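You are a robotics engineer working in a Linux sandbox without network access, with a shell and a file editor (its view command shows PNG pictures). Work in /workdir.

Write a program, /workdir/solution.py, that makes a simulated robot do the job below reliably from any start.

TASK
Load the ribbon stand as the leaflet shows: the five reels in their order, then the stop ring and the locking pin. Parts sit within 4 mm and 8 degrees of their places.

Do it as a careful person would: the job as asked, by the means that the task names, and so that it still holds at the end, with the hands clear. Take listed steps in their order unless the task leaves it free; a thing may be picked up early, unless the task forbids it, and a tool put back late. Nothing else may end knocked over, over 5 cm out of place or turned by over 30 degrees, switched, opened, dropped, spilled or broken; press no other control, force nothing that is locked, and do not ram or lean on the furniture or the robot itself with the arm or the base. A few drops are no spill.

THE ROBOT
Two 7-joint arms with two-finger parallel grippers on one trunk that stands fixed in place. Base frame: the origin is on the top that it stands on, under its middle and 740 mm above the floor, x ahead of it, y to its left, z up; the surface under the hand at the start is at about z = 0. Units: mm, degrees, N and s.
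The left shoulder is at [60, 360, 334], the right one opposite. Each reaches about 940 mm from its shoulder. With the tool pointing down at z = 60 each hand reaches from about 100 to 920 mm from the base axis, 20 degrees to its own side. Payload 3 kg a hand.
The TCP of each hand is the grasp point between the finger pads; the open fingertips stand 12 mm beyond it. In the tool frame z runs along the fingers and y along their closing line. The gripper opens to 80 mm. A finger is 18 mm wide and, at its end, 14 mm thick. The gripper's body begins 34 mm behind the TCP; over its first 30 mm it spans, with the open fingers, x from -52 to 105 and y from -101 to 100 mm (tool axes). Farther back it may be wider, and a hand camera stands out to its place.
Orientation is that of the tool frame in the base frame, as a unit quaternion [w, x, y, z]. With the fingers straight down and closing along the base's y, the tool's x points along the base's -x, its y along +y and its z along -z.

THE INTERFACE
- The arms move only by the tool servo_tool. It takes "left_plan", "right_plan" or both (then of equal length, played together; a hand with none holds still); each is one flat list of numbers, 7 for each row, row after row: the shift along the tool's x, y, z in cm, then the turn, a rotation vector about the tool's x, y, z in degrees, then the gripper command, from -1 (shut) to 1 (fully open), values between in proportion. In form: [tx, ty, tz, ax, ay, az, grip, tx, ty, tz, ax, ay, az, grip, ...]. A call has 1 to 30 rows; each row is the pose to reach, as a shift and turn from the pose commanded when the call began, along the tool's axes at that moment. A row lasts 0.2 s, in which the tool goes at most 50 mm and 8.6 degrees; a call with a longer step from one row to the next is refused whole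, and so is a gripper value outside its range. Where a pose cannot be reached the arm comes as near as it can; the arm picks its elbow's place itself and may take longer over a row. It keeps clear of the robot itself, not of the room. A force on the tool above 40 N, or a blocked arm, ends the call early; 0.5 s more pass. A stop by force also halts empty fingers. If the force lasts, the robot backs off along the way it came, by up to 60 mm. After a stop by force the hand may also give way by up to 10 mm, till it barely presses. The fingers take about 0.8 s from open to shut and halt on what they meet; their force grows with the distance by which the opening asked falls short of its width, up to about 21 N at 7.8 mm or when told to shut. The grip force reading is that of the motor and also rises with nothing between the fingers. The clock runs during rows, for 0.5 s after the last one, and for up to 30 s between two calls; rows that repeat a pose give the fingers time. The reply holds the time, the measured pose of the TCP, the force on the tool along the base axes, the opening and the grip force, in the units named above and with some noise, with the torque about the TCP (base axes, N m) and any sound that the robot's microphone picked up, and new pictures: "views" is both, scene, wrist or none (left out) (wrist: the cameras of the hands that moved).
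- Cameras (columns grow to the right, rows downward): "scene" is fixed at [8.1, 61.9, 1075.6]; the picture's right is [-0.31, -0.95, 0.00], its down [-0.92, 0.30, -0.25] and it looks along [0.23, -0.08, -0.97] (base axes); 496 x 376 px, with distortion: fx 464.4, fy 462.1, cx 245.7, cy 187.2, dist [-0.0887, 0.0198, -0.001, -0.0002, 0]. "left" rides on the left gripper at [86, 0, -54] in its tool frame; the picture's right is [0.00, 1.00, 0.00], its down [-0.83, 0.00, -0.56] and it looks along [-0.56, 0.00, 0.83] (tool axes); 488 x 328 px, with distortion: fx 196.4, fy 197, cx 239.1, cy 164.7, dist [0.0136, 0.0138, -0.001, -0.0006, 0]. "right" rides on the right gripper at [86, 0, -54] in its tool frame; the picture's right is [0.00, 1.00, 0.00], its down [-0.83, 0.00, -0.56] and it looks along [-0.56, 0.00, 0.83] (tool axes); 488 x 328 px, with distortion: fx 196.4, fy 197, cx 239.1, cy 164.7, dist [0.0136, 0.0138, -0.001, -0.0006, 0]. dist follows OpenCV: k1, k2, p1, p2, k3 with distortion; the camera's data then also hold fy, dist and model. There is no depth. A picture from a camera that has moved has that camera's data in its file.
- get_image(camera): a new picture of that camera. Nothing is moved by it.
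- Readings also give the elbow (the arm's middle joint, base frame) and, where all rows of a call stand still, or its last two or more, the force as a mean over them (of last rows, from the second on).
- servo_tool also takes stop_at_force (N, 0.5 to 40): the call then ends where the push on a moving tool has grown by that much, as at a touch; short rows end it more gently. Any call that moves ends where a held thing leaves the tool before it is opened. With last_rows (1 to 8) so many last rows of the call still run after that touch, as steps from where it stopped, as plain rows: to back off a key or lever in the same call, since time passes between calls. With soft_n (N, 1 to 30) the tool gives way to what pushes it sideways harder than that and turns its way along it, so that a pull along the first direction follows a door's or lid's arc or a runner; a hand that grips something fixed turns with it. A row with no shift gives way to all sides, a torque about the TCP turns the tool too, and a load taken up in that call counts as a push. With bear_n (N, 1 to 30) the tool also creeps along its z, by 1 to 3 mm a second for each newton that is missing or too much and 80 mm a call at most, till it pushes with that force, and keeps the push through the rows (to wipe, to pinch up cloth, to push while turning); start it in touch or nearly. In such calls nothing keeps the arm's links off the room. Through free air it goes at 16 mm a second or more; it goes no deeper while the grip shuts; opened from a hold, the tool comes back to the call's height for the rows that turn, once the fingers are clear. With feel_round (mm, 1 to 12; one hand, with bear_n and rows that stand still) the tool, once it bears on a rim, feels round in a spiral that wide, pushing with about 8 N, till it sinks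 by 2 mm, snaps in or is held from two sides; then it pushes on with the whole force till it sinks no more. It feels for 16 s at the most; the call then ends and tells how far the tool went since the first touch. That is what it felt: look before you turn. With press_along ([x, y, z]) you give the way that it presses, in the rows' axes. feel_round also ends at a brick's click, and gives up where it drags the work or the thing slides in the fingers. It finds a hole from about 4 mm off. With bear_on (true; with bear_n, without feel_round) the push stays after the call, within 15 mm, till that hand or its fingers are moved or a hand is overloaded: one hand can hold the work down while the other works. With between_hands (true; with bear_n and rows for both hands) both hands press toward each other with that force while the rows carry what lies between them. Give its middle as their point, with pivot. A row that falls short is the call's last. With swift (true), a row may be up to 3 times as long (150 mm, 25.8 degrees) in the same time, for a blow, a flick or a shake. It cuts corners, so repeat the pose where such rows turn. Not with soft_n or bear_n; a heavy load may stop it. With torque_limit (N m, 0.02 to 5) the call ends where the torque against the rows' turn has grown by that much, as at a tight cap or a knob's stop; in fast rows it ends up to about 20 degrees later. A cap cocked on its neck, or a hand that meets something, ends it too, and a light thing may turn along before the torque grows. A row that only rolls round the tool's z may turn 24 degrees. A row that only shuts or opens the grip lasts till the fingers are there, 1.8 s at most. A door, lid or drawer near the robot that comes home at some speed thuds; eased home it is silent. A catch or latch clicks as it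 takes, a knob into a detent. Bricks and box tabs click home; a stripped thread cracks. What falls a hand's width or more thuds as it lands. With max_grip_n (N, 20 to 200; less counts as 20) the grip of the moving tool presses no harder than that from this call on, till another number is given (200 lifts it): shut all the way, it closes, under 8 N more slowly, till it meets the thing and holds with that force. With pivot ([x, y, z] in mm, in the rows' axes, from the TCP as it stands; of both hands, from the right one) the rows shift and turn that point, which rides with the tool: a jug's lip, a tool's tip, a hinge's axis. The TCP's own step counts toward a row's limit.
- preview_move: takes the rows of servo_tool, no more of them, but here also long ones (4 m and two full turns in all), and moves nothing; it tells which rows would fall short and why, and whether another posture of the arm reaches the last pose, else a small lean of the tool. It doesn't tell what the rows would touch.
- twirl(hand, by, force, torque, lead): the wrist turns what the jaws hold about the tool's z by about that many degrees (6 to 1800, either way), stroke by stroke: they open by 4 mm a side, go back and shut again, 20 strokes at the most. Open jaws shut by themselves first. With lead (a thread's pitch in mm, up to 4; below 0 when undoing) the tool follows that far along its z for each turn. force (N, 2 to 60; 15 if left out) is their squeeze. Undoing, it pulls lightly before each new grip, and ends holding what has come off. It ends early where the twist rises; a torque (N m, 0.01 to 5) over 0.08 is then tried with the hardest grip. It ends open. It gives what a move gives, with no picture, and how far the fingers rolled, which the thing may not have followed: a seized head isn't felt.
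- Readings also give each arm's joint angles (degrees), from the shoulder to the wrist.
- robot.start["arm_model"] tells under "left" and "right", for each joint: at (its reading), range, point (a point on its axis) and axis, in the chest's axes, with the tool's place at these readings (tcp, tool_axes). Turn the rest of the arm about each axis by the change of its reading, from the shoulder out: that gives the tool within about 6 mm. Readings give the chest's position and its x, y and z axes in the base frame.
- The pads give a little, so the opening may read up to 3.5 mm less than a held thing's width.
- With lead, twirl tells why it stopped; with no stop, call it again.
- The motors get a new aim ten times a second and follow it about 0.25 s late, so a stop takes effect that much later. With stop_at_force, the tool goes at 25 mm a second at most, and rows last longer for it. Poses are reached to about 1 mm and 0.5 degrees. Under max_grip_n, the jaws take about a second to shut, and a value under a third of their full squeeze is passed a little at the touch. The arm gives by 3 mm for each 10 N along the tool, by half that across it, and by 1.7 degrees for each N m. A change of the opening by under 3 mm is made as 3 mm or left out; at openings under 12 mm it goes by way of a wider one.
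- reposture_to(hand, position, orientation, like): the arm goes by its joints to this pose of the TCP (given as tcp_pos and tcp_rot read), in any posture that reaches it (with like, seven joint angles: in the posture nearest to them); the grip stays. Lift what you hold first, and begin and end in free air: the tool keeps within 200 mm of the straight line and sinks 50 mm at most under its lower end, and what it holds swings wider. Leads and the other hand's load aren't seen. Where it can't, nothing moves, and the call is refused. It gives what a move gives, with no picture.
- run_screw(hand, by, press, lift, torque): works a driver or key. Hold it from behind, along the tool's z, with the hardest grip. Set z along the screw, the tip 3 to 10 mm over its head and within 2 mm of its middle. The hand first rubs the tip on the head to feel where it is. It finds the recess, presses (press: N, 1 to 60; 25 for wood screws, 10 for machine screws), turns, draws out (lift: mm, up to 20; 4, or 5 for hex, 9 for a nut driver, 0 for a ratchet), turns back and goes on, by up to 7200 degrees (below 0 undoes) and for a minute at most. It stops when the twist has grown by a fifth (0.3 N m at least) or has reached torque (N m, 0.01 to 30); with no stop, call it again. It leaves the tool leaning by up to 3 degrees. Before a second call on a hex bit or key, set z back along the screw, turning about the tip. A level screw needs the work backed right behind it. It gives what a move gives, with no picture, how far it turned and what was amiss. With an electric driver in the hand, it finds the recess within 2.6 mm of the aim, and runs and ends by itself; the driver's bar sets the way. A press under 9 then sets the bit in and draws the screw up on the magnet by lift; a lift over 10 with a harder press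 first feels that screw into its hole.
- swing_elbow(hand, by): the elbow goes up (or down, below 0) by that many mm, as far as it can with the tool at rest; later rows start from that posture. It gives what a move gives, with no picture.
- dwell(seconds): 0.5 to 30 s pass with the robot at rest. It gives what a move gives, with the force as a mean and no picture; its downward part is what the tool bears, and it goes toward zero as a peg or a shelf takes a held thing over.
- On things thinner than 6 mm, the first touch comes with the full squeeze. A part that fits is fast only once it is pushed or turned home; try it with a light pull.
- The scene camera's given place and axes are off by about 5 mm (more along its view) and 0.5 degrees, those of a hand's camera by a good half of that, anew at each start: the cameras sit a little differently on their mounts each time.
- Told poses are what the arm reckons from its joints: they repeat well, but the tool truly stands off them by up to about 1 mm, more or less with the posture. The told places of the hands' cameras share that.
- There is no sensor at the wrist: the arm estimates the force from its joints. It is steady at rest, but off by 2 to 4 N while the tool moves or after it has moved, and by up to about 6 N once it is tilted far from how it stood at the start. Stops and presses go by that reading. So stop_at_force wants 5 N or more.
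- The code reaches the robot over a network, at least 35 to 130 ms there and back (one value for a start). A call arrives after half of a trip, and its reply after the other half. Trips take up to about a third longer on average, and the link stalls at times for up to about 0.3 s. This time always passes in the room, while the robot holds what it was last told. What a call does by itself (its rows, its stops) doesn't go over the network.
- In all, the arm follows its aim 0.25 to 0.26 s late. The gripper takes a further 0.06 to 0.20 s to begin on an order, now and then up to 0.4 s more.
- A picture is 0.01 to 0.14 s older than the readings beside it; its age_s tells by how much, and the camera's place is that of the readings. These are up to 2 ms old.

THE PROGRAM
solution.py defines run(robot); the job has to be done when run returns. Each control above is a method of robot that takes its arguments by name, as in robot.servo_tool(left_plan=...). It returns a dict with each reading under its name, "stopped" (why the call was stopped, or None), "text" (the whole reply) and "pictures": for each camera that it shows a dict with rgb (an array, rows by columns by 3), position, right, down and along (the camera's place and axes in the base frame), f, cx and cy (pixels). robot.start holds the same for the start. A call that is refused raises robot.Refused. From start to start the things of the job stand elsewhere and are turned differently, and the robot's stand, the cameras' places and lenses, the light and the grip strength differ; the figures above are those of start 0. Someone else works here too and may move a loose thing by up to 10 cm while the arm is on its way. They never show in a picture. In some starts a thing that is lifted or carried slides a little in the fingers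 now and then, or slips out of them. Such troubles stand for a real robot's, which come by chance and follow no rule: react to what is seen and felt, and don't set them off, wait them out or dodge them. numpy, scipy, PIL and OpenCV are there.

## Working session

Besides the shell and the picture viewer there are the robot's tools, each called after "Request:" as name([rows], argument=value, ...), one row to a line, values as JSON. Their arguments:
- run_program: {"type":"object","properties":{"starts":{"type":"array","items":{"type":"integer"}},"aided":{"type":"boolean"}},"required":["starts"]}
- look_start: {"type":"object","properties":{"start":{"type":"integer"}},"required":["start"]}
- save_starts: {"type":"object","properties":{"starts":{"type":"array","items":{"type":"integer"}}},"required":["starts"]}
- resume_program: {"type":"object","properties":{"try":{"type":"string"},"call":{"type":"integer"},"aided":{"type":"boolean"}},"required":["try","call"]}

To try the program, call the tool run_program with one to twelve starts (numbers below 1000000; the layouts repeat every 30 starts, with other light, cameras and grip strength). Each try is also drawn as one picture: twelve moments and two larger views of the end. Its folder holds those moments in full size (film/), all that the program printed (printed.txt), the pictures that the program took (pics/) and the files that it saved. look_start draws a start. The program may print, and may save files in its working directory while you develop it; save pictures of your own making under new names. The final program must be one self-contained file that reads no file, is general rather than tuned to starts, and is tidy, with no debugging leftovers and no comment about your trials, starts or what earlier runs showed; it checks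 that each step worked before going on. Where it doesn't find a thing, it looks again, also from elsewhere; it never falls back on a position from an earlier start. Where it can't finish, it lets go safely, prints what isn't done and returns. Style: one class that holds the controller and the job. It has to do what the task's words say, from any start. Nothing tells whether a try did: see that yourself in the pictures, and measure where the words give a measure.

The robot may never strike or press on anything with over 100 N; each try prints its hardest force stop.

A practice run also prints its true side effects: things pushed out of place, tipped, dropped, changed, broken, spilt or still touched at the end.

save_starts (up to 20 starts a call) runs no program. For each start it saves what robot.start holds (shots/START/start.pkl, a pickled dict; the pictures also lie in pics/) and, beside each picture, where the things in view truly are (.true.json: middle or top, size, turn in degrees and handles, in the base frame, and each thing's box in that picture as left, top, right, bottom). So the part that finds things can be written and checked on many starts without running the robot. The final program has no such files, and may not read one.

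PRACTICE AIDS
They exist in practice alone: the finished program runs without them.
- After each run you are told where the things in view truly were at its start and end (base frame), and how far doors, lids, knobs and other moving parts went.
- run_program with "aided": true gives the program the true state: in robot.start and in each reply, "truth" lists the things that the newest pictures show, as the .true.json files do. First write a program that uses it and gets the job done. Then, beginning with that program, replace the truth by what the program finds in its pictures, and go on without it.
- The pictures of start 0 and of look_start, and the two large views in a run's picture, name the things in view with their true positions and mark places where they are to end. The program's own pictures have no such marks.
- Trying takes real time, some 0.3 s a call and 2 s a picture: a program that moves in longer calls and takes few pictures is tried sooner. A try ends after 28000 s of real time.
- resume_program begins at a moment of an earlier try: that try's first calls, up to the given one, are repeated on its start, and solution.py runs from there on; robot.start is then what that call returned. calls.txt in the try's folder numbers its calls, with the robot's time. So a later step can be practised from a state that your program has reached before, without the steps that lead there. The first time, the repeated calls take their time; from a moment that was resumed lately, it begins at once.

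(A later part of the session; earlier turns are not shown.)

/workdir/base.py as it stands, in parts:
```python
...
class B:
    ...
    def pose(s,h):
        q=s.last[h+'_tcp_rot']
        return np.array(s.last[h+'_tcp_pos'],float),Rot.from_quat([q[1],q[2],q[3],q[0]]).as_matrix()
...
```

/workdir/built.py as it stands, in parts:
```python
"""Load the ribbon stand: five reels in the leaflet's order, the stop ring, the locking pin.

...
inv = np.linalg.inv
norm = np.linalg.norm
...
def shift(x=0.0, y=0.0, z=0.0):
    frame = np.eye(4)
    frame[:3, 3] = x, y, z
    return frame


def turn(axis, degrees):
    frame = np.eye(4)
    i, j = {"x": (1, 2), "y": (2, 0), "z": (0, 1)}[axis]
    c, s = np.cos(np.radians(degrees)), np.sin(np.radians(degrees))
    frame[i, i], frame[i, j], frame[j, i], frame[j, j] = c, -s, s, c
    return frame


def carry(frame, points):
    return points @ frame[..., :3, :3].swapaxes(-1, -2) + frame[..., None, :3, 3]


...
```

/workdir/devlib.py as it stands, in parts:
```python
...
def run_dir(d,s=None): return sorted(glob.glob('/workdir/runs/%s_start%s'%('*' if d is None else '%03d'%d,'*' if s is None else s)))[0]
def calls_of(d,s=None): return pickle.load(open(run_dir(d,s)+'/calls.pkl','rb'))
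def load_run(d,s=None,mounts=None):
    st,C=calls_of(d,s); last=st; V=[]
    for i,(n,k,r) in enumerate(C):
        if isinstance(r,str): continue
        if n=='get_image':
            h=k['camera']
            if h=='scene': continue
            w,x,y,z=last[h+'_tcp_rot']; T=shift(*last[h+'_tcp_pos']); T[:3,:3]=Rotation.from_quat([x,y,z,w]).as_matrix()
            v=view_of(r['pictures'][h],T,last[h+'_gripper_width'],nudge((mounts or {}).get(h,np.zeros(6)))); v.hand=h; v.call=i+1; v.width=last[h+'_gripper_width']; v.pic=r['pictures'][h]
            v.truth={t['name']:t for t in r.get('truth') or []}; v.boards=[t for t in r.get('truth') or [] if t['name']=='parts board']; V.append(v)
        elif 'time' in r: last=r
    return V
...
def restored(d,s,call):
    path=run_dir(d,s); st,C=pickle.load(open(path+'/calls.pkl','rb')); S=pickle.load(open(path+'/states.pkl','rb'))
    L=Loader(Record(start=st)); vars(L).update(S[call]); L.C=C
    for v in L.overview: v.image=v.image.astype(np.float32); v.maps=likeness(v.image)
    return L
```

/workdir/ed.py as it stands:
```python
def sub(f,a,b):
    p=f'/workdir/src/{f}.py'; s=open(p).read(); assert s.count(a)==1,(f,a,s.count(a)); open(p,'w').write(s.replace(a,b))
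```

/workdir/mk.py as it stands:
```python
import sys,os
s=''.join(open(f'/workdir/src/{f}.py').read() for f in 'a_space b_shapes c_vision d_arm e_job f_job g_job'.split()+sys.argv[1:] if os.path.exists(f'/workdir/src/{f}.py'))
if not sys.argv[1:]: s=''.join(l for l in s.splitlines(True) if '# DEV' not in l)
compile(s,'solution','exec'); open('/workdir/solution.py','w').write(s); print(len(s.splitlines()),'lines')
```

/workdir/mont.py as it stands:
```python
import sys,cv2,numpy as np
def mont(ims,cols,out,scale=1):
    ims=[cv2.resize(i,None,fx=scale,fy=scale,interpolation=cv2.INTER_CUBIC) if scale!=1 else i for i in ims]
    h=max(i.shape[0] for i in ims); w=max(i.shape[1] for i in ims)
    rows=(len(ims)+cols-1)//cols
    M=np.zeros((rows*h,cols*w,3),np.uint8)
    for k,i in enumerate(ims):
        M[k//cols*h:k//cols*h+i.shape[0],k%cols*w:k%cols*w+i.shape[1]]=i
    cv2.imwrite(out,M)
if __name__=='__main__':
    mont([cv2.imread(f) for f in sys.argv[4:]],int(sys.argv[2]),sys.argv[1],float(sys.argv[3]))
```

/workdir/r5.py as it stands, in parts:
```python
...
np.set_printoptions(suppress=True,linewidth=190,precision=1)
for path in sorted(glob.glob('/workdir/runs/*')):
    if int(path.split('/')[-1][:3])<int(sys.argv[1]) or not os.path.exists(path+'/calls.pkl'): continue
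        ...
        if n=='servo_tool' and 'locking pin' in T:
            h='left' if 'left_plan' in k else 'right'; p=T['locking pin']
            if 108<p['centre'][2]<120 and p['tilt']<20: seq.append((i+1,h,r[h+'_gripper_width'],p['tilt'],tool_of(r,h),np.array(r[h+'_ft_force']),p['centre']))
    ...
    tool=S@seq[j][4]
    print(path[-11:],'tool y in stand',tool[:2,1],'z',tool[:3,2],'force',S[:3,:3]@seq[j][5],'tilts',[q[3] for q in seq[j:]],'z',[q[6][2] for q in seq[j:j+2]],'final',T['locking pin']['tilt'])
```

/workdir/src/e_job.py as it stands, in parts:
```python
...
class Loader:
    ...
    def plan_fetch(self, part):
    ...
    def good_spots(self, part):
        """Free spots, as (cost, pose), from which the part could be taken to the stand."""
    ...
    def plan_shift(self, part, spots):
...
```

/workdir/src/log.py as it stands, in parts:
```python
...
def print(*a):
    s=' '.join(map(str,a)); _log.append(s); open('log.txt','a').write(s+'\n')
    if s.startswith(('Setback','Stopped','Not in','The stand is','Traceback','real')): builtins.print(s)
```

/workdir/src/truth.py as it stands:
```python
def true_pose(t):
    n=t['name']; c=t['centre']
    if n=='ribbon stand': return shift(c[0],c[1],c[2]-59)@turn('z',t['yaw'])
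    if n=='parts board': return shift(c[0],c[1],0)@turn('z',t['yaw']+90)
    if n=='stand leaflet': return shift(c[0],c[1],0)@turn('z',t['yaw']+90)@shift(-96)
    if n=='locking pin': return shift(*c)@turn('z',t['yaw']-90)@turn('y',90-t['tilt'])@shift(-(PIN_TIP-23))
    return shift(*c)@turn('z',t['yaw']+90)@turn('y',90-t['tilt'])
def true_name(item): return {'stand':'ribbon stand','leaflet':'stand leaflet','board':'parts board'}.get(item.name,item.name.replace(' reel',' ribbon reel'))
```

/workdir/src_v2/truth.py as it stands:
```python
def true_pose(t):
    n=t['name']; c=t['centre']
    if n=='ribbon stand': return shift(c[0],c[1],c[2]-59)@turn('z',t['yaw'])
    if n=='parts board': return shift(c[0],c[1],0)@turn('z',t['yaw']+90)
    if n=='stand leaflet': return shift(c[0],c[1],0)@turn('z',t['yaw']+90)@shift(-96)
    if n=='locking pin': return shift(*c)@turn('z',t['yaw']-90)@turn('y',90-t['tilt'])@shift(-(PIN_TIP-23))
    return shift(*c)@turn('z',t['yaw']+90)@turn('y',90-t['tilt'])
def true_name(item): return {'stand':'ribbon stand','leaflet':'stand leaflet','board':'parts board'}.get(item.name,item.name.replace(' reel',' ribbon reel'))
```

```bash
cd /workdir && export OMP_NUM_THREADS=1 && python3 - <<'E'
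from ed import sub
sub('e_job',"""        return [shift(*spot[:2]) @ turn("z", yaw) @ rest for spot in spots[:8] for yaw in range(0, 360, 45)]
""","""        return [shift(*spot[:2]) @ turn("z", yaw + 45 * k) @ rest for k, spot in enumerate(spots[:14]) for yaw in (0, 90, 180, 270)]
""")
E
for s in 60 70; do echo == $s; grep -B3 -A1 "Setback" runs/025_start$s/log.txt | cut -c1-210; done; echo == 68; sed -n '/\(pick\|drag\) locking pin/,$p' runs/025_start68/log.txt | cut -c1-200 | grep -v "furn\|held"; echo == 61; grep -A26 "slipped" runs/025_start61/log.txt | grep -v "loose\* [gpbsl]\|furn" | cut -c1-200
```

```text
== 60
   [173] held blue reel n1 share 0.91 ratio 0.42 area 13326 [0.91, 0.92, 5542.0, 5545.0] d[ 0. -0.  0.  0.  0. -0.] ERR[-0.6 -0.   0.4] tilt 90.2/90
   [173] furn stand n2 share 0.15 ratio 0.54 area 77910 [0.85, 0.15, 23858.0, 42281.0] REJECTED
   [173] furn stand n1 share 0.23 ratio 0.33 area 62349 [0.86, 0.23, 15103.0, 20464.0] REJECTED
Setback: the stand is not seen where it was.
[175] t283 survey
--
[235] t381 push_home stop ring
   [238] furn stand n1 share 0.81 ratio 0.61 area 18527 [0.81, 0.74, 11389.0, 11446.0] d[ 0.8 -0.3  0.8 -0.2 -0.4  0.1] ERR[0.4 0.4 0.8] yaw 0.2
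   [238] rod stop ring n1 share 0.96 ratio 0.84 area 1151 [0.96, 0.96, 966.0, 967.0] seat[-0.4 -0.   0.2 -0.  -0.5 -0.3] ERR[0.5 0.9 1.6] tilt 90.1/90
Setback: the locking pin was not found.
[238] t383 survey
--
   [251] loose* locking pin n4 share 0.87 ratio 0.64 area 171 [0.87, 0.85, 0.78, 0.76, 109.0, 109.0, 126.0, 132.0] ERR[-0.4 -6.  -0.4] tilt 90.0/90
[251] t403 drag locking pin right cost 5.6 key [0 0] open 13 tool z [ -0.  -0. -10.]
   [256] loose locking pin n1 share 0.84 ratio 0.94 area 372 [0.63, 0.84, 0.59, 0.85, 276.0, 351.0, 279.0, 351.0] d[-1.2  0.6  1.1  0.  -0.  17.7] ERR[-0.7 -0.9  0.7] tilt 90.0/90
Setback: the locking pin has moved.
[256] t440 drag locking pin right cost 6.5 key [0 0] open 13 tool z [  0.  -0. -10.]
--
   [289] held locking pin n1 share 0.78 ratio 0.81 area 2341 [0.78, 0.72, 1907.0, 1914.0] d[-0.   0.  -0.   0.  -0.4 -0.1] ERR[ 1.4  1.6 -0.2] tilt 0.9/0
   [289] furn stand n3 share 0.23 ratio 0.52 area 132358 [0.83, 0.23, 41658.0, 68731.0] REJECTED
   [289] furn stand n1 share 0.00 ratio 0.84 area 63814 [0.8, 0.0, 16438.0, 53887.0] REJECTED
Setback: the stand is not seen where it was.
[291] t556 survey
== 70
   [252] held locking pin n1 share 0.72 ratio 0.75 area 2288 [0.72, 0.62, 1712.0, 1732.0] d[ 0.   0.   0.1 -0.  -0.  -0.1] ERR[-0.9  2.1 -0.4] tilt 0.3/1
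   [252] furn stand n2 share 0.24 ratio 0.68 area 109663 [0.8, 0.24, 40638.0, 74340.0] REJECTED
   [252] furn stand n1 share 0.40 ratio 0.61 area 56371 [0.74, 0.4, 25662.0, 34546.0] REJECTED
Setback: the stand is not seen where it was.
[254] t409 survey
== 68
[232] t388 pick locking pin right cost 11.5 key [270 -50] open 62 tool z [-0.  -7.7 -6.4]
   [238] loose locking pin n1 share 0.85 ratio 0.92 area 294 [0.85, 0.85, 0.85, 0.83, 271.0, 270.0, 272.0, 282.0] d[-3.6  0.2 -0.8 -0.   0.  -2.3] ERR[-0.1 -1.2 -0.3] tilt 90.0/90
   [240] loose locking pin n2 share 0.91 ratio 0.95 area 1311 [0.91, 0.91, 0.92, 0.94, 1242.0, 1245.0, 1241.0, 1243.0] d[-0.1  1.   0.6  0.  -0.   1.3] ERR[-0.1  0.1  0.3] tilt 90.0/90
   [241] glide STOP left [ 0.4 -2.3 -1.3] force [1.  1.2 0.6]
Setback: the hand met something on its way.
[243] t441 pick locking pin right cost 11.6 key [270 -50] open 62 tool z [-0.2 -7.7 -6.4]
   [246] loose locking pin n1 share 0.92 ratio 0.91 area 293 [0.92, 0.93, 0.92, 0.93, 268.0, 268.0, 266.0, 270.0] d[ 0.2 -0.6 -0.6 -0.   0.  -0.8] ERR[ 0.1 -0.7 -0.2] tilt 90.0/90
   [248] loose locking pin n2 share 0.96 ratio 0.96 area 1308 [0.96, 0.96, 0.95, 0.93, 1255.0, 1255.0, 1253.0, 1266.0] d[-0.   0.3  1.1  0.  -0.   0.6] ERR[ 0.1 -0.2  0.9] tilt 90.0/90
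Setback: the hand fell short of its goal.
[254] t488 pick locking pin left cost 11.5 key [90 20] open 62 tool z [-0.1 -3.4 -9.4]
   [260] loose locking pin n1 share 0.87 ratio 0.96 area 495 [0.87, 0.83, 0.86, 0.81, 474.0, 446.0, 474.0, 477.0] d[ 1.2  0.3 -0.9 -0.  -0.  -1.9] ERR[ 1.2 -0.4 -0. ] tilt 90.0/90
   [262] loose locking pin n2 share 0.79 ratio 0.92 area 1408 [0.79, 0.79, 0.8, 0.82, 1292.0, 1382.0, 1348.0, 1364.0] d[-0.2 -0.5 -0.4  0.   0.   1.7] ERR[ 1.  -0.5 -0.4] tilt 90.0/90
   [264] loose locking pin n3 share 0.80 ratio 0.94 area 3580 [0.8, 0.77, 0.79, 0.78, 3383.0, 3417.0, 3356.0, 3354.0] d[-0.1  0.3  0.  -0.  -0.1  0.4] ERR[ 0.9 -0.2 -0.4] tilt 90.1/90
[269] t544 set_down
   [273] glide STOP left [  0.1   0.2 -11.5] force [1.8 0.6 0.4]
[273] t558 release
[277] t563 pick locking pin right cost 8.4 key [45  0] open 36 tool z [ 7.1  0.  -7.1]
   [284] loose locking pin n1 share 0.93 ratio 0.92 area 286 [0.17, 0.93, 0.16, 0.93, -203.0, 264.0, -202.0, 270.0] d[-0.4 15.4  0.6  0.   0.1  1. ] ERR[-0.1  1.5 -0.4] tilt 90.0/90
Setback: the locking pin has moved.
[284] t577 pick locking pin right cost 9.6 key [45  0] open 36 tool z [ 7.1  0.1 -7.1]
   [287] loose locking pin n1 share 0.92 ratio 0.93 area 284 [0.92, 0.92, 0.92, 0.92, 265.0, 265.0, 265.0, 264.0] d[ 0.2 -0.1 -0.1 -0.   0.  -1.1] ERR[ 0.1  1.1 -0.4] tilt 90.0/90
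   [289] loose locking pin n2 share 0.93 ratio 0.95 area 1252 [0.93, 0.93, 0.92, 0.93, 1194.0, 1194.0, 1194.0, 1201.0] d[-0.7  0.2  0.7 -0.   0.   0.1] ERR[-0.5  1.4  0.3] tilt 90.0/90
   [291] loose locking pin n3 share 0.87 ratio 0.94 area 3619 [0.87, 0.87, 0.87, 0.86, 3418.0, 3421.0, 3418.0, 3419.0] d[-0.3  0.2  2.3 -0.   0.   0.2] ERR[-0.8  1.6  2.5] tilt 90.0/90
[296] t600 insert_pin right cost 3.1
   [306] glide STOP left [  0.1   0.6 -14.4] force [0.1 1.1 1.4]
   [309] glide STOP left [ -1.2  -0.4 -13.1] force [ 3.   1.  -0.2]
   [312] glide STOP left [  0.1  -0.4 -14.5] force [1.  2.  0.1]
   [315] glide STOP left [-0.5 -0.2 -3.1] force [1.1 0.8 0.7]
[315] t627 release
[319] t632 push_home locking pin
   [324] rod locking pin n1 share 1.00 ratio 0.89 area 739 [1.0, 1.0, 661.0, 663.0] seat[ 0.5 -0.3 -0.1 -0.   0.2 -0.7] ERR[ 0.8 -0.4 -1.2] tilt 0.6/0
[324] t642 clear_away
The stand is loaded.
real 815 cpu 150 calls 326 pics 61
== 61
Setback: the red reel slipped out of the fingers.
[32] t63 survey
   [43] loose* red reel n4 share 0.80 ratio 0.31 area 1227 [0.8, 0.47, 0.62, 0.49, 378.0, 151.0, 383.0, 173.0] ERR[-1.3 -2.2  0.1] tilt 0.1/0
Setback: no grip can bring the red reel to the stand.
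[43] t80 survey
   [54] loose* red reel n4 share 0.52 ratio 0.29 area 1813 [0.52, 0.45, 0.52, 0.5, 518.0, 230.0, 517.0, 228.0] ERR[ 0.  -0.7  0.4] tilt 0.1/0
[54] t119 pick red reel right cost 10.5 key [ 45 180] open 62 tool z [-4.3 -5.6 -7.1]
```

```bash
cd /workdir && export OMP_NUM_THREADS=1 OPENBLAS_NUM_THREADS=1 && python3 - <<'E'
from ed import sub
sub('f_job',"(agree < 0.75 * agree.max()))","item.is_part * (agree < 0.75 * agree.max()))")
E
cat > r7.py <<'E'
from devlib import *
np.set_printoptions(suppress=True,linewidth=190,precision=0)
n=0
for path in sorted(glob.glob('/workdir/runs/*')):
    if int(path.split('/')[-1][:3])<12 or not os.path.exists(path+'/calls.pkl'): continue
    st,C=pickle.load(open(path+'/calls.pkl','rb')); T={}; H=[]; n+=1
    for nme,k,r in C:
        if not isinstance(r,str):
            for t in r.get('truth') or []: T[t['name']]=t
        H.append(dict(T))
    for i,(nme,k,r) in enumerate(C):
        if not isinstance(r,str) and 'left the tool' in (r.get('stopped') or ''):
            h='left' if 'left_plan' in k or k.get('hand')=='left' else 'right'
            prev=[q for _,_,q in C[:i] if not isinstance(q,str) and h+'_tcp_pos' in q][-2]; 
            nm=min((x for x in H[i-2] if 'reel' in x or 'ring' in x or 'pin' in x),key=lambda x:norm(np.subtract(H[i-2][x]['centre'],prev[h+'_tcp_pos'])))
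            e=H[min(i+9,len(H)-1)][nm]; S=inv(true_pose(H[i]['ribbon stand']))
            print(path[-11:],i+1,nme[:5],nm[:6],'tool',np.array(r[h+'_tcp_pos']),'landed',e['centre'],'tilt',e['tilt'],'in stand',carry(S,np.array([e['centre']]))[0,:2])
print(n)
E
python3 r7.py; python3 - <<'E'
import sys; sys.path.insert(0,'/workdir')
from devlib import *
L=restored(25,61,43); p=L.parts[0]; print(p.pose[:3,3],L.plan_fetch(p).cost); spots=L.good_spots(p); d=L.plan_shift(p,spots); print(d.cost,d.cost<np.inf and d.grip.key)
E
```

```text
020_start37 90 servo green  tool [ 308. -346.  145.] landed [306.0, -346.0, 42.0] tilt 104 in stand [217. -31.]
020_start59 264 servo lockin tool [265. 187. 175.] landed [221.0, 96.0, 22.0] tilt 85 in stand [  75. -139.]
021_start33 128 servo lockin tool [ 229. -160.  126.] landed [285.0, 278.0, 10.0] tilt 90 in stand [-132. -373.]
023_start33 282 servo lockin tool [500. 317. 176.] landed [487.0, 492.0, 10.0] tilt 90 in stand [-414. -475.]
023_start37 169 servo blue r tool [499. 300.  91.] landed [511.0, 308.0, 28.0] tilt 90 in stand [-459.   81.]
023_start44 25 servo red ri tool [ 436. -368.  113.] landed [438.0, -410.0, 29.0] tilt 180 in stand [-37. 370.]
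023_start44 72 servo red ri tool [ 208. -161.  107.] landed [196.0, -93.0, 13.0] tilt 0 in stand [177.  33.]
025_start61 31 servo red ri tool [ 358. -160.   95.] landed [392.0, -190.0, 13.0] tilt 0 in stand [150.  -2.]
025_start62 25 servo red ri tool [ 434. -342.  114.] landed [439.0, -376.0, 29.0] tilt 180 in stand [ -51. -323.]
025_start62 98 repos gold r tool [389.  32. 175.] landed [342.0, 17.0, 19.0] tilt 161 in stand [48. 69.]
74
[ 390.66090962 -192.19792072   13.12809654] inf
8.200983284576846 (np.int64(200), 0)
```

```bash
cd /workdir && export OMP_NUM_THREADS=1 OPENBLAS_NUM_THREADS=1 && (timeout 560 python3 mc1.py "range(0,70)" > f1.txt 2>&1 & timeout 560 python3 mc1.py "range(70,140)" > f2.txt 2>&1; wait); cat f1.txt f2.txt | wc -l; cat f1.txt f2.txt | grep -c rough; grep -h "NONE\|rough inf" f1.txt f2.txt
```

```text
140
74
15 s57 blue reel rim [  65. -100.   28.] in stand [118.  66.] direct inf rough inf drag inf NONE t4
16 s46 pink reel rim [ 245. -115.   40.] in stand [48.  9.] direct inf rough inf drag inf NONE t3
17 s52 stop ring flat [207.  61.   6.] in stand [-55.  75.] direct inf rough inf drag inf NONE t15
35 s33 green reel rim [ 268. -142.   40.] in stand [61. -1.] direct inf rough inf drag inf NONE t4
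38 s37 pink reel rim [ 343. -154.   40.] in stand [ 20. -21.] direct 25.8 rough inf drag inf t5
39 s59 pink reel rim [205. -20.  40.] in stand [ 48. -26.] direct inf rough inf drag inf NONE t4
40 s46 stop ring rim [264. -99.  30.] in stand [24.  7.] direct inf rough inf drag inf NONE t4
41 s49 locking pin rim [168. -70.  10.] in stand [109. -18.] direct inf rough inf drag inf NONE t10
45 s57 blue reel rim [147. -99.  40.] in stand [56. 12.] direct inf rough inf drag inf NONE t3
58 s45 green reel rim [111. -43.  28.] in stand [135.  95.] direct inf rough inf drag inf NONE t3
68 s44 pink reel rim [298. -53.  40.] in stand [71.  2.] direct inf rough inf drag inf NONE t3
70 s49 green reel rim [ 204. -108.   40.] in stand [59. -1.] direct inf rough inf drag inf NONE t3
74 s35 locking pin rim [303. -54.  22.] in stand [ 32. -23.] direct inf rough inf drag inf NONE t10
76 s46 stop ring flat [ 237. -116.   18.] in stand [55.  6.] direct inf rough inf drag inf NONE t16
80 s57 stop ring flat [129. -22.   6.] in stand [121. -35.] direct inf rough inf drag inf NONE t16
84 s49 stop ring rim [ 73. -49.  18.] in stand [202.   8.] direct inf rough inf drag inf NONE t3
88 s45 gold reel rim [153.  31.  28.] in stand [144.  10.] direct inf rough inf drag inf NONE t4
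91 s52 gold reel rim [293. -60.  40.] in stand [ 51. -29.] direct inf rough inf drag inf NONE t4
125 s43 stop ring flat [375. -66.  18.] in stand [58. 21.] direct inf rough inf drag inf NONE t15
127 s45 red reel flat [144.   3.  13.] in stand [135.  38.] direct inf rough inf drag inf NONE t14
128 s51 blue reel flat [338. -53.  25.] in stand [-16. -11.] direct inf rough inf drag inf NONE t11
```

```bash
cd /workdir && python3 mk.py truth spy log
```

```text
1531 lines
```

Request:
run_program(starts=[62,72,74,75,76,78,79,81,82,84,85,87], aided=true)

```text
start 62: the program ran to its end; ended at 707 s after 368 calls; force stops 0; side effects: none; picture: runs/026_start62/film.png
truly, at the start (base frame, mm): ribbon stand middle [332.0, -67.0, 59.0], turned 28.0 degrees; red ribbon reel middle [435.0, -343.0, 39.0], turned -177.0 degrees; gold ribbon reel middle [302.0, 112.0, 39.0], turned 174.0 degrees; green ribbon reel middle [345.0, -258.0, 39.0], turned -177.0 degrees; pink ribbon reel middle [402.0, 191.0, 39.0], turned 174.0 degrees; blue ribbon reel middle [265.0, -352.0, 39.0], turned -177.0 degrees; stop ring middle [218.0, 121.0, 30.0], turned 174.0 degrees; locking pin middle [258.0, 207.0, 28.0], turned -96.0 degrees; stand leaflet middle [609.0, -78.0, 133.0], turned -89.0 degrees; parts board middle [348.0, -303.0, 8.0], turned -87.0 degrees; parts board middle [313.0, 161.0, 8.0], turned -96.0 degrees
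truly, at the end (base frame, mm): ribbon stand middle [332.0, -65.0, 59.0], turned 29.0 degrees; red ribbon reel middle [278.0, -95.0, 95.0], turned 119.0 degrees; gold ribbon reel middle [298.0, -84.0, 95.0], turned -61.0 degrees; green ribbon reel middle [318.0, -73.0, 95.0], turned 119.0 degrees; pink ribbon reel middle [338.0, -62.0, 95.0], turned -61.0 degrees; blue ribbon reel middle [358.0, -51.0, 95.0], turned 119.0 degrees; stop ring middle [375.0, -42.0, 95.0], turned -61.0 degrees; locking pin middle [387.0, -33.0, 114.0], turned -18.0 degrees
Setback: the gold reel is not seen well in the fingers.
Setback: the gold reel is not seen well in the fingers.
Setback: the gold reel is not seen well in the fingers.
Setback: the gold reel is not seen well in the fingers.
Setback: the gold reel slipped out of the fingers.
Setback: the gold reel was not found.
Setback: the stop ring has moved.
Setback: the stop ring has moved.
The stand is loaded.
real 917 cpu 241 calls 368 pics 76

start 72: the program ran to its end; ended at 442 s after 278 calls; force stops 0; side effects: none; picture: runs/026_start72/film.png
truly, at the start (base frame, mm): ribbon stand middle [360.0, -45.0, 59.0], turned 156.0 degrees; red ribbon reel middle [431.0, -327.0, 39.0], turned -175.0 degrees; gold ribbon reel middle [337.0, 178.0, 39.0], turned -168.0 degrees; green ribbon reel middle [339.0, -245.0, 39.0], turned -175.0 degrees; pink ribbon reel middle [406.0, 285.0, 39.0], turned -168.0 degrees; blue ribbon reel middle [262.0, -342.0, 39.0], turned -175.0 degrees; stop ring middle [254.0, 160.0, 30.0], turned -168.0 degrees; locking pin middle [264.0, 254.0, 28.0], turned -78.0 degrees; stand leaflet middle [608.0, -22.0, 133.0], turned -91.0 degrees; parts board middle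 [331.0, 228.0, 8.0], turned -78.0 degrees
truly, at the end (base frame, mm): ribbon stand middle [360.0, -45.0, 59.0], turned 156.0 degrees; red ribbon reel middle [417.0, -69.0, 95.0], turned -114.0 degrees; gold ribbon reel middle [396.0, -60.0, 95.0], turned 67.0 degrees; green ribbon reel middle [375.0, -51.0, 95.0], turned -114.0 degrees; pink ribbon reel middle [354.0, -42.0, 95.0], turned 67.0 degrees; blue ribbon reel middle [333.0, -32.0, 95.0], turned -114.0 degrees; stop ring middle [315.0, -25.0, 95.0], turned 67.0 degrees; locking pin middle [302.0, -19.0, 114.0], turned 96.0 degrees
The stand is loaded.
real 407 cpu 37 calls 278 pics 53

start 74: the program ran to its end; ended at 497 s after 279 calls; force stops 0; side effects: none; picture: runs/026_start74/film.png
truly, at the start (base frame, mm): ribbon stand middle [369.0, -44.0, 59.0], turned -175.0 degrees; red ribbon reel middle [438.0, -379.0, 39.0], turned -177.0 degrees; gold ribbon reel middle [335.0, 110.0, 39.0], turned 180.0 degrees; green ribbon reel middle [348.0, -294.0, 39.0], turned -177.0 degrees; pink ribbon reel middle [425.0, 200.0, 39.0], turned 180.0 degrees; blue ribbon reel middle [268.0, -389.0, 39.0], turned -177.0 degrees; stop ring middle [250.0, 110.0, 30.0], turned -180.0 degrees; locking pin middle [261.0, 406.0, 10.0], turned 1.0 degrees; stand leaflet middle [616.0, -102.0, 133.0], turned -91.0 degrees; parts board middle [351.0, -339.0, 8.0], turned -87.0 degrees; parts board middle [340.0, 160.0, 8.0], turned -90.0 degrees
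truly, at the end (base frame, mm): ribbon stand middle [369.0, -44.0, 59.0], turned -175.0 degrees; red ribbon reel middle [431.0, -39.0, 95.0], turned 95.0 degrees; gold ribbon reel middle [408.0, -41.0, 95.0], turned -85.0 degrees; green ribbon reel middle [385.0, -43.0, 95.0], turned -85.0 degrees; pink ribbon reel middle [362.0, -45.0, 95.0], turned -85.0 degrees; blue ribbon reel middle [339.0, -47.0, 95.0], turned -85.0 degrees; stop ring middle [320.0, -49.0, 95.0], turned -85.0 degrees; locking pin middle [305.0, -50.0, 114.0], turned 10.0 degrees
The stand is loaded.
real 631 cpu 137 calls 279 pics 56

start 75: the program ran to its end; ended at 466 s after 283 calls; force stops 0; side effects: none; picture: runs/026_start75/film.png
truly, at the start (base frame, mm): ribbon stand middle [277.0, -45.0, 59.0], turned 145.0 degrees; red ribbon reel middle [428.0, -347.0, 39.0], turned 172.0 degrees; gold ribbon reel middle [309.0, 148.0, 39.0], turned 173.0 degrees; green ribbon reel middle [356.0, -246.0, 39.0], turned 172.0 degrees; pink ribbon reel middle [409.0, 225.0, 39.0], turned 173.0 degrees; blue ribbon reel middle [259.0, -324.0, 39.0], turned 172.0 degrees; stop ring middle [224.0, 158.0, 30.0], turned 173.0 degrees; locking pin middle [266.0, 244.0, 28.0], turned -97.0 degrees; stand leaflet middle [615.0, -30.0, 133.0], turned -90.0 degrees; parts board middle [320.0, 197.0, 8.0], turned -97.0 degrees; parts board middle [350.0, -291.0, 8.0], turned -98.0 degrees
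truly, at the end (base frame, mm): ribbon stand middle [277.0, -45.0, 59.0], turned 145.0 degrees; red ribbon reel middle [328.0, -81.0, 95.0], turned -125.0 degrees; gold ribbon reel middle [309.0, -68.0, 95.0], turned 55.0 degrees; green ribbon reel middle [290.0, -54.0, 95.0], turned -125.0 degrees; pink ribbon reel middle [272.0, -41.0, 95.0], turned 55.0 degrees; blue ribbon reel middle [253.0, -28.0, 95.0], turned -125.0 degrees; stop ring middle [237.0, -17.0, 95.0], turned 55.0 degrees; locking pin middle [224.0, -9.0, 114.0], turned -52.0 degrees
The stand is loaded.
real 427 cpu 41 calls 283 pics 53

start 76: the program ran to its end; ended at 434 s after 267 calls; force stops 0; side effects: none; picture: runs/026_start76/film.png
truly, at the start (base frame, mm): ribbon stand middle [280.0, -78.0, 59.0], turned -145.0 degrees; red ribbon reel middle [431.0, -393.0, 39.0], turned 175.0 degrees; gold ribbon reel middle [317.0, 117.0, 39.0], turned 176.0 degrees; green ribbon reel middle [354.0, -296.0, 39.0], turned 175.0 degrees; pink ribbon reel middle [413.0, 201.0, 39.0], turned 176.0 degrees; blue ribbon reel middle [261.0, -378.0, 39.0], turned 175.0 degrees; stop ring middle [233.0, 123.0, 30.0], turned 176.0 degrees; locking pin middle [506.0, 331.0, 10.0], turned -51.0 degrees; stand leaflet middle [613.0, -83.0, 133.0], turned -91.0 degrees; parts board middle [350.0, -341.0, 8.0], turned -95.0 degrees
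truly, at the end (base frame, mm): ribbon stand middle [280.0, -79.0, 59.0], turned -145.0 degrees; red ribbon reel middle [331.0, -43.0, 95.0], turned -55.0 degrees; gold ribbon reel middle [312.0, -56.0, 95.0], turned -55.0 degrees; green ribbon reel middle [293.0, -69.0, 95.0], turned -55.0 degrees; pink ribbon reel middle [274.0, -82.0, 95.0], turned -55.0 degrees; blue ribbon reel middle [255.0, -96.0, 95.0], turned -55.0 degrees; stop ring middle [240.0, -107.0, 96.0], turned -55.0 degrees; locking pin middle [227.0, -116.0, 114.0], turned -2.0 degrees
The stand is loaded.
real 405 cpu 43 calls 267 pics 53

start 78: the program ran to its end; ended at 448 s after 262 calls; force stops 0; side effects: none; picture: runs/026_start78/film.png
truly, at the start (base frame, mm): ribbon stand middle [365.0, -119.0, 59.0], turned -96.0 degrees; red ribbon reel middle [430.0, -404.0, 39.0], turned -171.0 degrees; gold ribbon reel middle [337.0, 58.0, 39.0], turned -180.0 degrees; green ribbon reel middle [331.0, -329.0, 39.0], turned -171.0 degrees; pink ribbon reel middle [426.0, 149.0, 39.0], turned -180.0 degrees; blue ribbon reel middle [262.0, -432.0, 39.0], turned -171.0 degrees; stop ring middle [252.0, 57.0, 30.0], turned -180.0 degrees; locking pin middle [271.0, 330.0, 10.0], turned 93.0 degrees; stand leaflet middle [611.0, -133.0, 133.0], turned -91.0 degrees; parts board middle [342.0, 108.0, 8.0], turned -90.0 degrees
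truly, at the end (base frame, mm): ribbon stand middle [365.0, -119.0, 59.0], turned -96.0 degrees; red ribbon reel middle [372.0, -58.0, 95.0], turned 174.0 degrees; gold ribbon reel middle [370.0, -81.0, 95.0], turned 175.0 degrees; green ribbon reel middle [367.0, -103.0, 95.0], turned 174.0 degrees; pink ribbon reel middle [365.0, -126.0, 95.0], turned 174.0 degrees; blue ribbon reel middle [362.0, -149.0, 95.0], turned 174.0 degrees; stop ring middle [360.0, -169.0, 95.0], turned -8.0 degrees; locking pin middle [356.0, -183.0, 114.0], turned 38.0 degrees
The stand is loaded.
real 426 cpu 39 calls 262 pics 53

start 79: the program ran to its end; ended at 546 s after 297 calls; force stops 0; side effects: none; picture: runs/026_start79/film.png
truly, at the start (base frame, mm): ribbon stand middle [257.0, -136.0, 59.0], turned 152.0 degrees; red ribbon reel middle [435.0, -420.0, 39.0], turned 176.0 degrees; gold ribbon reel middle [331.0, 53.0, 39.0], turned -171.0 degrees; green ribbon reel middle [357.0, -324.0, 39.0], turned 176.0 degrees; pink ribbon reel middle [406.0, 156.0, 39.0], turned -171.0 degrees; blue ribbon reel middle [266.0, -407.0, 39.0], turned 176.0 degrees; stop ring middle [247.0, 40.0, 30.0], turned -171.0 degrees; locking pin middle [481.0, 103.0, 10.0], turned 170.0 degrees; stand leaflet middle [615.0, -130.0, 133.0], turned -90.0 degrees; parts board middle [354.0, -369.0, 8.0], turned -94.0 degrees
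truly, at the end (base frame, mm): ribbon stand middle [257.0, -136.0, 59.0], turned 152.0 degrees; red ribbon reel middle [311.0, -166.0, 95.0], turned -118.0 degrees; gold ribbon reel middle [291.0, -155.0, 95.0], turned -118.0 degrees; green ribbon reel middle [271.0, -144.0, 95.0], turned -118.0 degrees; pink ribbon reel middle [251.0, -133.0, 95.0], turned -118.0 degrees; blue ribbon reel middle [230.0, -122.0, 95.0], turned 62.0 degrees; stop ring middle [214.0, -113.0, 95.0], turned -118.0 degrees; locking pin middle [201.0, -104.0, 114.0], turned -150.0 degrees
Setback: the locking pin has moved.
The stand is loaded.
real 588 cpu 91 calls 297 pics 60

start 81: the program ran to its end; ended at 563 s after 303 calls; force stops 0; side effects: none; picture: runs/026_start81/film.png
truly, at the start (base frame, mm): ribbon stand middle [342.0, -34.0, 59.0], turned 42.0 degrees; red ribbon reel middle [429.0, -318.0, 39.0], turned -173.0 degrees; gold ribbon reel middle [339.0, 162.0, 39.0], turned -177.0 degrees; green ribbon reel middle [334.0, -239.0, 39.0], turned -173.0 degrees; pink ribbon reel middle [424.0, 257.0, 39.0], turned -177.0 degrees; blue ribbon reel middle [260.0, -339.0, 39.0], turned -173.0 degrees; stop ring middle [254.0, 157.0, 30.0], turned -177.0 degrees; locking pin middle [489.0, 250.0, 10.0], turned 180.0 degrees; stand leaflet middle [609.0, -30.0, 133.0], turned -89.0 degrees; parts board middle [341.0, 212.0, 8.0], turned -87.0 degrees
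truly, at the end (base frame, mm): ribbon stand middle [344.0, -35.0, 59.0], turned 41.0 degrees; red ribbon reel middle [297.0, -75.0, 95.0], turned 131.0 degrees; gold ribbon reel middle [314.0, -60.0, 95.0], turned -49.0 degrees; green ribbon reel middle [332.0, -45.0, 95.0], turned 131.0 degrees; pink ribbon reel middle [349.0, -30.0, 95.0], turned -49.0 degrees; blue ribbon reel middle [367.0, -15.0, 95.0], turned 131.0 degrees; stop ring middle [381.0, -3.0, 95.0], turned 131.0 degrees; locking pin middle [392.0, 7.0, 114.0], turned -5.0 degrees
Setback: the locking pin has moved.
Setback: the locking pin has moved.
The stand is loaded.
real 642 cpu 126 calls 303 pics 61

start 82: the program ran to its end; ended at 993 s after 532 calls; force stops 0; side effects: none; picture: runs/026_start82/film.png
truly, at the start (base frame, mm): ribbon stand middle [249.0, -21.0, 59.0], turned -10.0 degrees; red ribbon reel middle [392.0, -330.0, 39.0], turned 179.0 degrees; gold ribbon reel middle [277.0, 169.0, 39.0], turned -174.0 degrees; green ribbon reel middle [308.0, -240.0, 39.0], turned 179.0 degrees; pink ribbon reel middle [357.0, 268.0, 39.0], turned -174.0 degrees; blue ribbon reel middle [222.0, -329.0, 39.0], turned 179.0 degrees; stop ring middle [192.0, 160.0, 30.0], turned -174.0 degrees; locking pin middle [284.0, 30.0, 16.0], turned -30.0 degrees; stand leaflet middle [565.0, -30.0, 133.0], turned -90.0 degrees; parts board middle [277.0, 219.0, 8.0], turned -84.0 degrees
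truly, at the end (base frame, mm): ribbon stand middle [249.0, -22.0, 59.0], turned -10.0 degrees; red ribbon reel middle [188.0, -11.0, 95.0], turned 80.0 degrees; gold ribbon reel middle [211.0, -15.0, 95.0], turned -100.0 degrees; green ribbon reel middle [233.0, -19.0, 95.0], turned 80.0 degrees; pink ribbon reel middle [256.0, -24.0, 95.0], turned -100.0 degrees; blue ribbon reel middle [279.0, -28.0, 95.0], turned 80.0 degrees; stop ring middle [297.0, -31.0, 95.0], turned -100.0 degrees; locking pin middle [312.0, -34.0, 114.0], turned 140.0 degrees
Setback: the pink reel is not seen where it was.
Setback: the pink reel is not seen where it was.
Setback: the pink reel is not seen where it was.
Setback: the pink reel is not seen where it was.
Setback: the pink reel is not seen where it was.
Setback: the pink reel is not seen where it was.
Setback: the pink reel is not seen where it was.
Setback: the pink reel is not seen where it was.
Setback: the pink reel is not seen where it was.
Setback: the pink reel is not seen where it was.
Setback: the locking pin has moved.
The stand is loaded.
real 958 cpu 177 calls 532 pics 127

start 84: the program ran to its end; ended at 427 s after 266 calls; force stops 0; side effects: none; picture: runs/026_start84/film.png
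truly, at the start (base frame, mm): ribbon stand middle [291.0, -87.0, 59.0], turned -165.0 degrees; red ribbon reel middle [438.0, -378.0, 39.0], turned -176.0 degrees; gold ribbon reel middle [334.0, 109.0, 39.0], turned -168.0 degrees; green ribbon reel middle [348.0, -294.0, 39.0], turned -176.0 degrees; pink ribbon reel middle [403.0, 216.0, 39.0], turned -168.0 degrees; blue ribbon reel middle [269.0, -389.0, 39.0], turned -176.0 degrees; stop ring middle [251.0, 91.0, 30.0], turned -168.0 degrees; locking pin middle [316.0, 397.0, 10.0], turned 8.0 degrees; stand leaflet middle [615.0, -72.0, 133.0], turned -90.0 degrees; parts board middle [328.0, 159.0, 8.0], turned -78.0 degrees; parts board middle [351.0, -338.0, 8.0], turned -86.0 degrees
truly, at the end (base frame, mm): ribbon stand middle [291.0, -86.0, 59.0], turned -165.0 degrees; red ribbon reel middle [351.0, -71.0, 95.0], turned -76.0 degrees; gold ribbon reel middle [329.0, -77.0, 95.0], turned -76.0 degrees; green ribbon reel middle [306.0, -82.0, 95.0], turned 113.0 degrees; pink ribbon reel middle [284.0, -88.0, 95.0], turned 104.0 degrees; blue ribbon reel middle [262.0, -94.0, 95.0], turned -76.0 degrees; stop ring middle [243.0, -99.0, 95.0], turned -77.0 degrees; locking pin middle [229.0, -104.0, 114.0], turned 124.0 degrees
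The stand is loaded.
real 411 cpu 44 calls 266 pics 53

start 85: the program ran to its end; ended at 559 s after 318 calls; force stops 0; side effects: none; picture: runs/026_start85/film.png
truly, at the start (base frame, mm): ribbon stand middle [298.0, -79.0, 59.0], turned -110.0 degrees; red ribbon reel middle [442.0, -363.0, 39.0], turned -180.0 degrees; gold ribbon reel middle [329.0, 126.0, 39.0], turned 171.0 degrees; green ribbon reel middle [356.0, -273.0, 39.0], turned -180.0 degrees; pink ribbon reel middle [432.0, 202.0, 39.0], turned 171.0 degrees; blue ribbon reel middle [272.0, -364.0, 39.0], turned -180.0 degrees; stop ring middle [245.0, 139.0, 30.0], turned 171.0 degrees; locking pin middle [567.0, 309.0, 10.0], turned 133.0 degrees; stand leaflet middle [615.0, -80.0, 133.0], turned -90.0 degrees; parts board middle [356.0, -318.0, 8.0], turned -90.0 degrees; parts board middle [342.0, 175.0, 8.0], turned -99.0 degrees
truly, at the end (base frame, mm): ribbon stand middle [299.0, -79.0, 59.0], turned -110.0 degrees; red ribbon reel middle [320.0, -21.0, 95.0], turned 160.0 degrees; gold ribbon reel middle [312.0, -42.0, 95.0], turned -20.0 degrees; green ribbon reel middle [304.0, -64.0, 95.0], turned -20.0 degrees; pink ribbon reel middle [296.0, -85.0, 95.0], turned -20.0 degrees; blue ribbon reel middle [288.0, -107.0, 95.0], turned -20.0 degrees; stop ring middle [282.0, -125.0, 95.0], turned -20.0 degrees; locking pin middle [276.0, -138.0, 114.0], turned -20.0 degrees
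Setback: the gold reel slipped out of the fingers.
Setback: the gold reel was not found.
The stand is loaded.
real 574 cpu 106 calls 318 pics 67

start 87: the program ran to its end; ended at 516 s after 293 calls; force stops 0; side effects: none; picture: runs/026_start87/film.png
truly, at the start (base frame, mm): ribbon stand middle [197.0, -127.0, 59.0], turned 139.0 degrees; red ribbon reel middle [385.0, -407.0, 39.0], turned 179.0 degrees; gold ribbon reel middle [255.0, 64.0, 39.0], turned 175.0 degrees; green ribbon reel middle [302.0, -315.0, 39.0], turned 179.0 degrees; pink ribbon reel middle [352.0, 146.0, 39.0], turned 175.0 degrees; blue ribbon reel middle [215.0, -403.0, 39.0], turned 179.0 degrees; stop ring middle [170.0, 71.0, 30.0], turned 175.0 degrees; locking pin middle [508.0, 271.0, 10.0], turned 130.0 degrees; stand leaflet middle [562.0, -170.0, 133.0], turned -91.0 degrees; parts board middle [301.0, -360.0, 8.0], turned -91.0 degrees; parts board middle [264.0, 113.0, 8.0], turned -95.0 degrees
truly, at the end (base frame, mm): ribbon stand middle [197.0, -127.0, 59.0], turned 139.0 degrees; red ribbon reel middle [243.0, -167.0, 95.0], turned -131.0 degrees; gold ribbon reel middle [226.0, -152.0, 95.0], turned -131.0 degrees; green ribbon reel middle [209.0, -137.0, 95.0], turned 49.0 degrees; pink ribbon reel middle [191.0, -122.0, 95.0], turned -131.0 degrees; blue ribbon reel middle [174.0, -107.0, 95.0], turned 49.0 degrees; stop ring middle [160.0, -95.0, 95.0], turned -131.0 degrees; locking pin middle [149.0, -83.0, 114.0], turned 127.0 degrees
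The stand is loaded.
real 612 cpu 99 calls 293 pics 57
```

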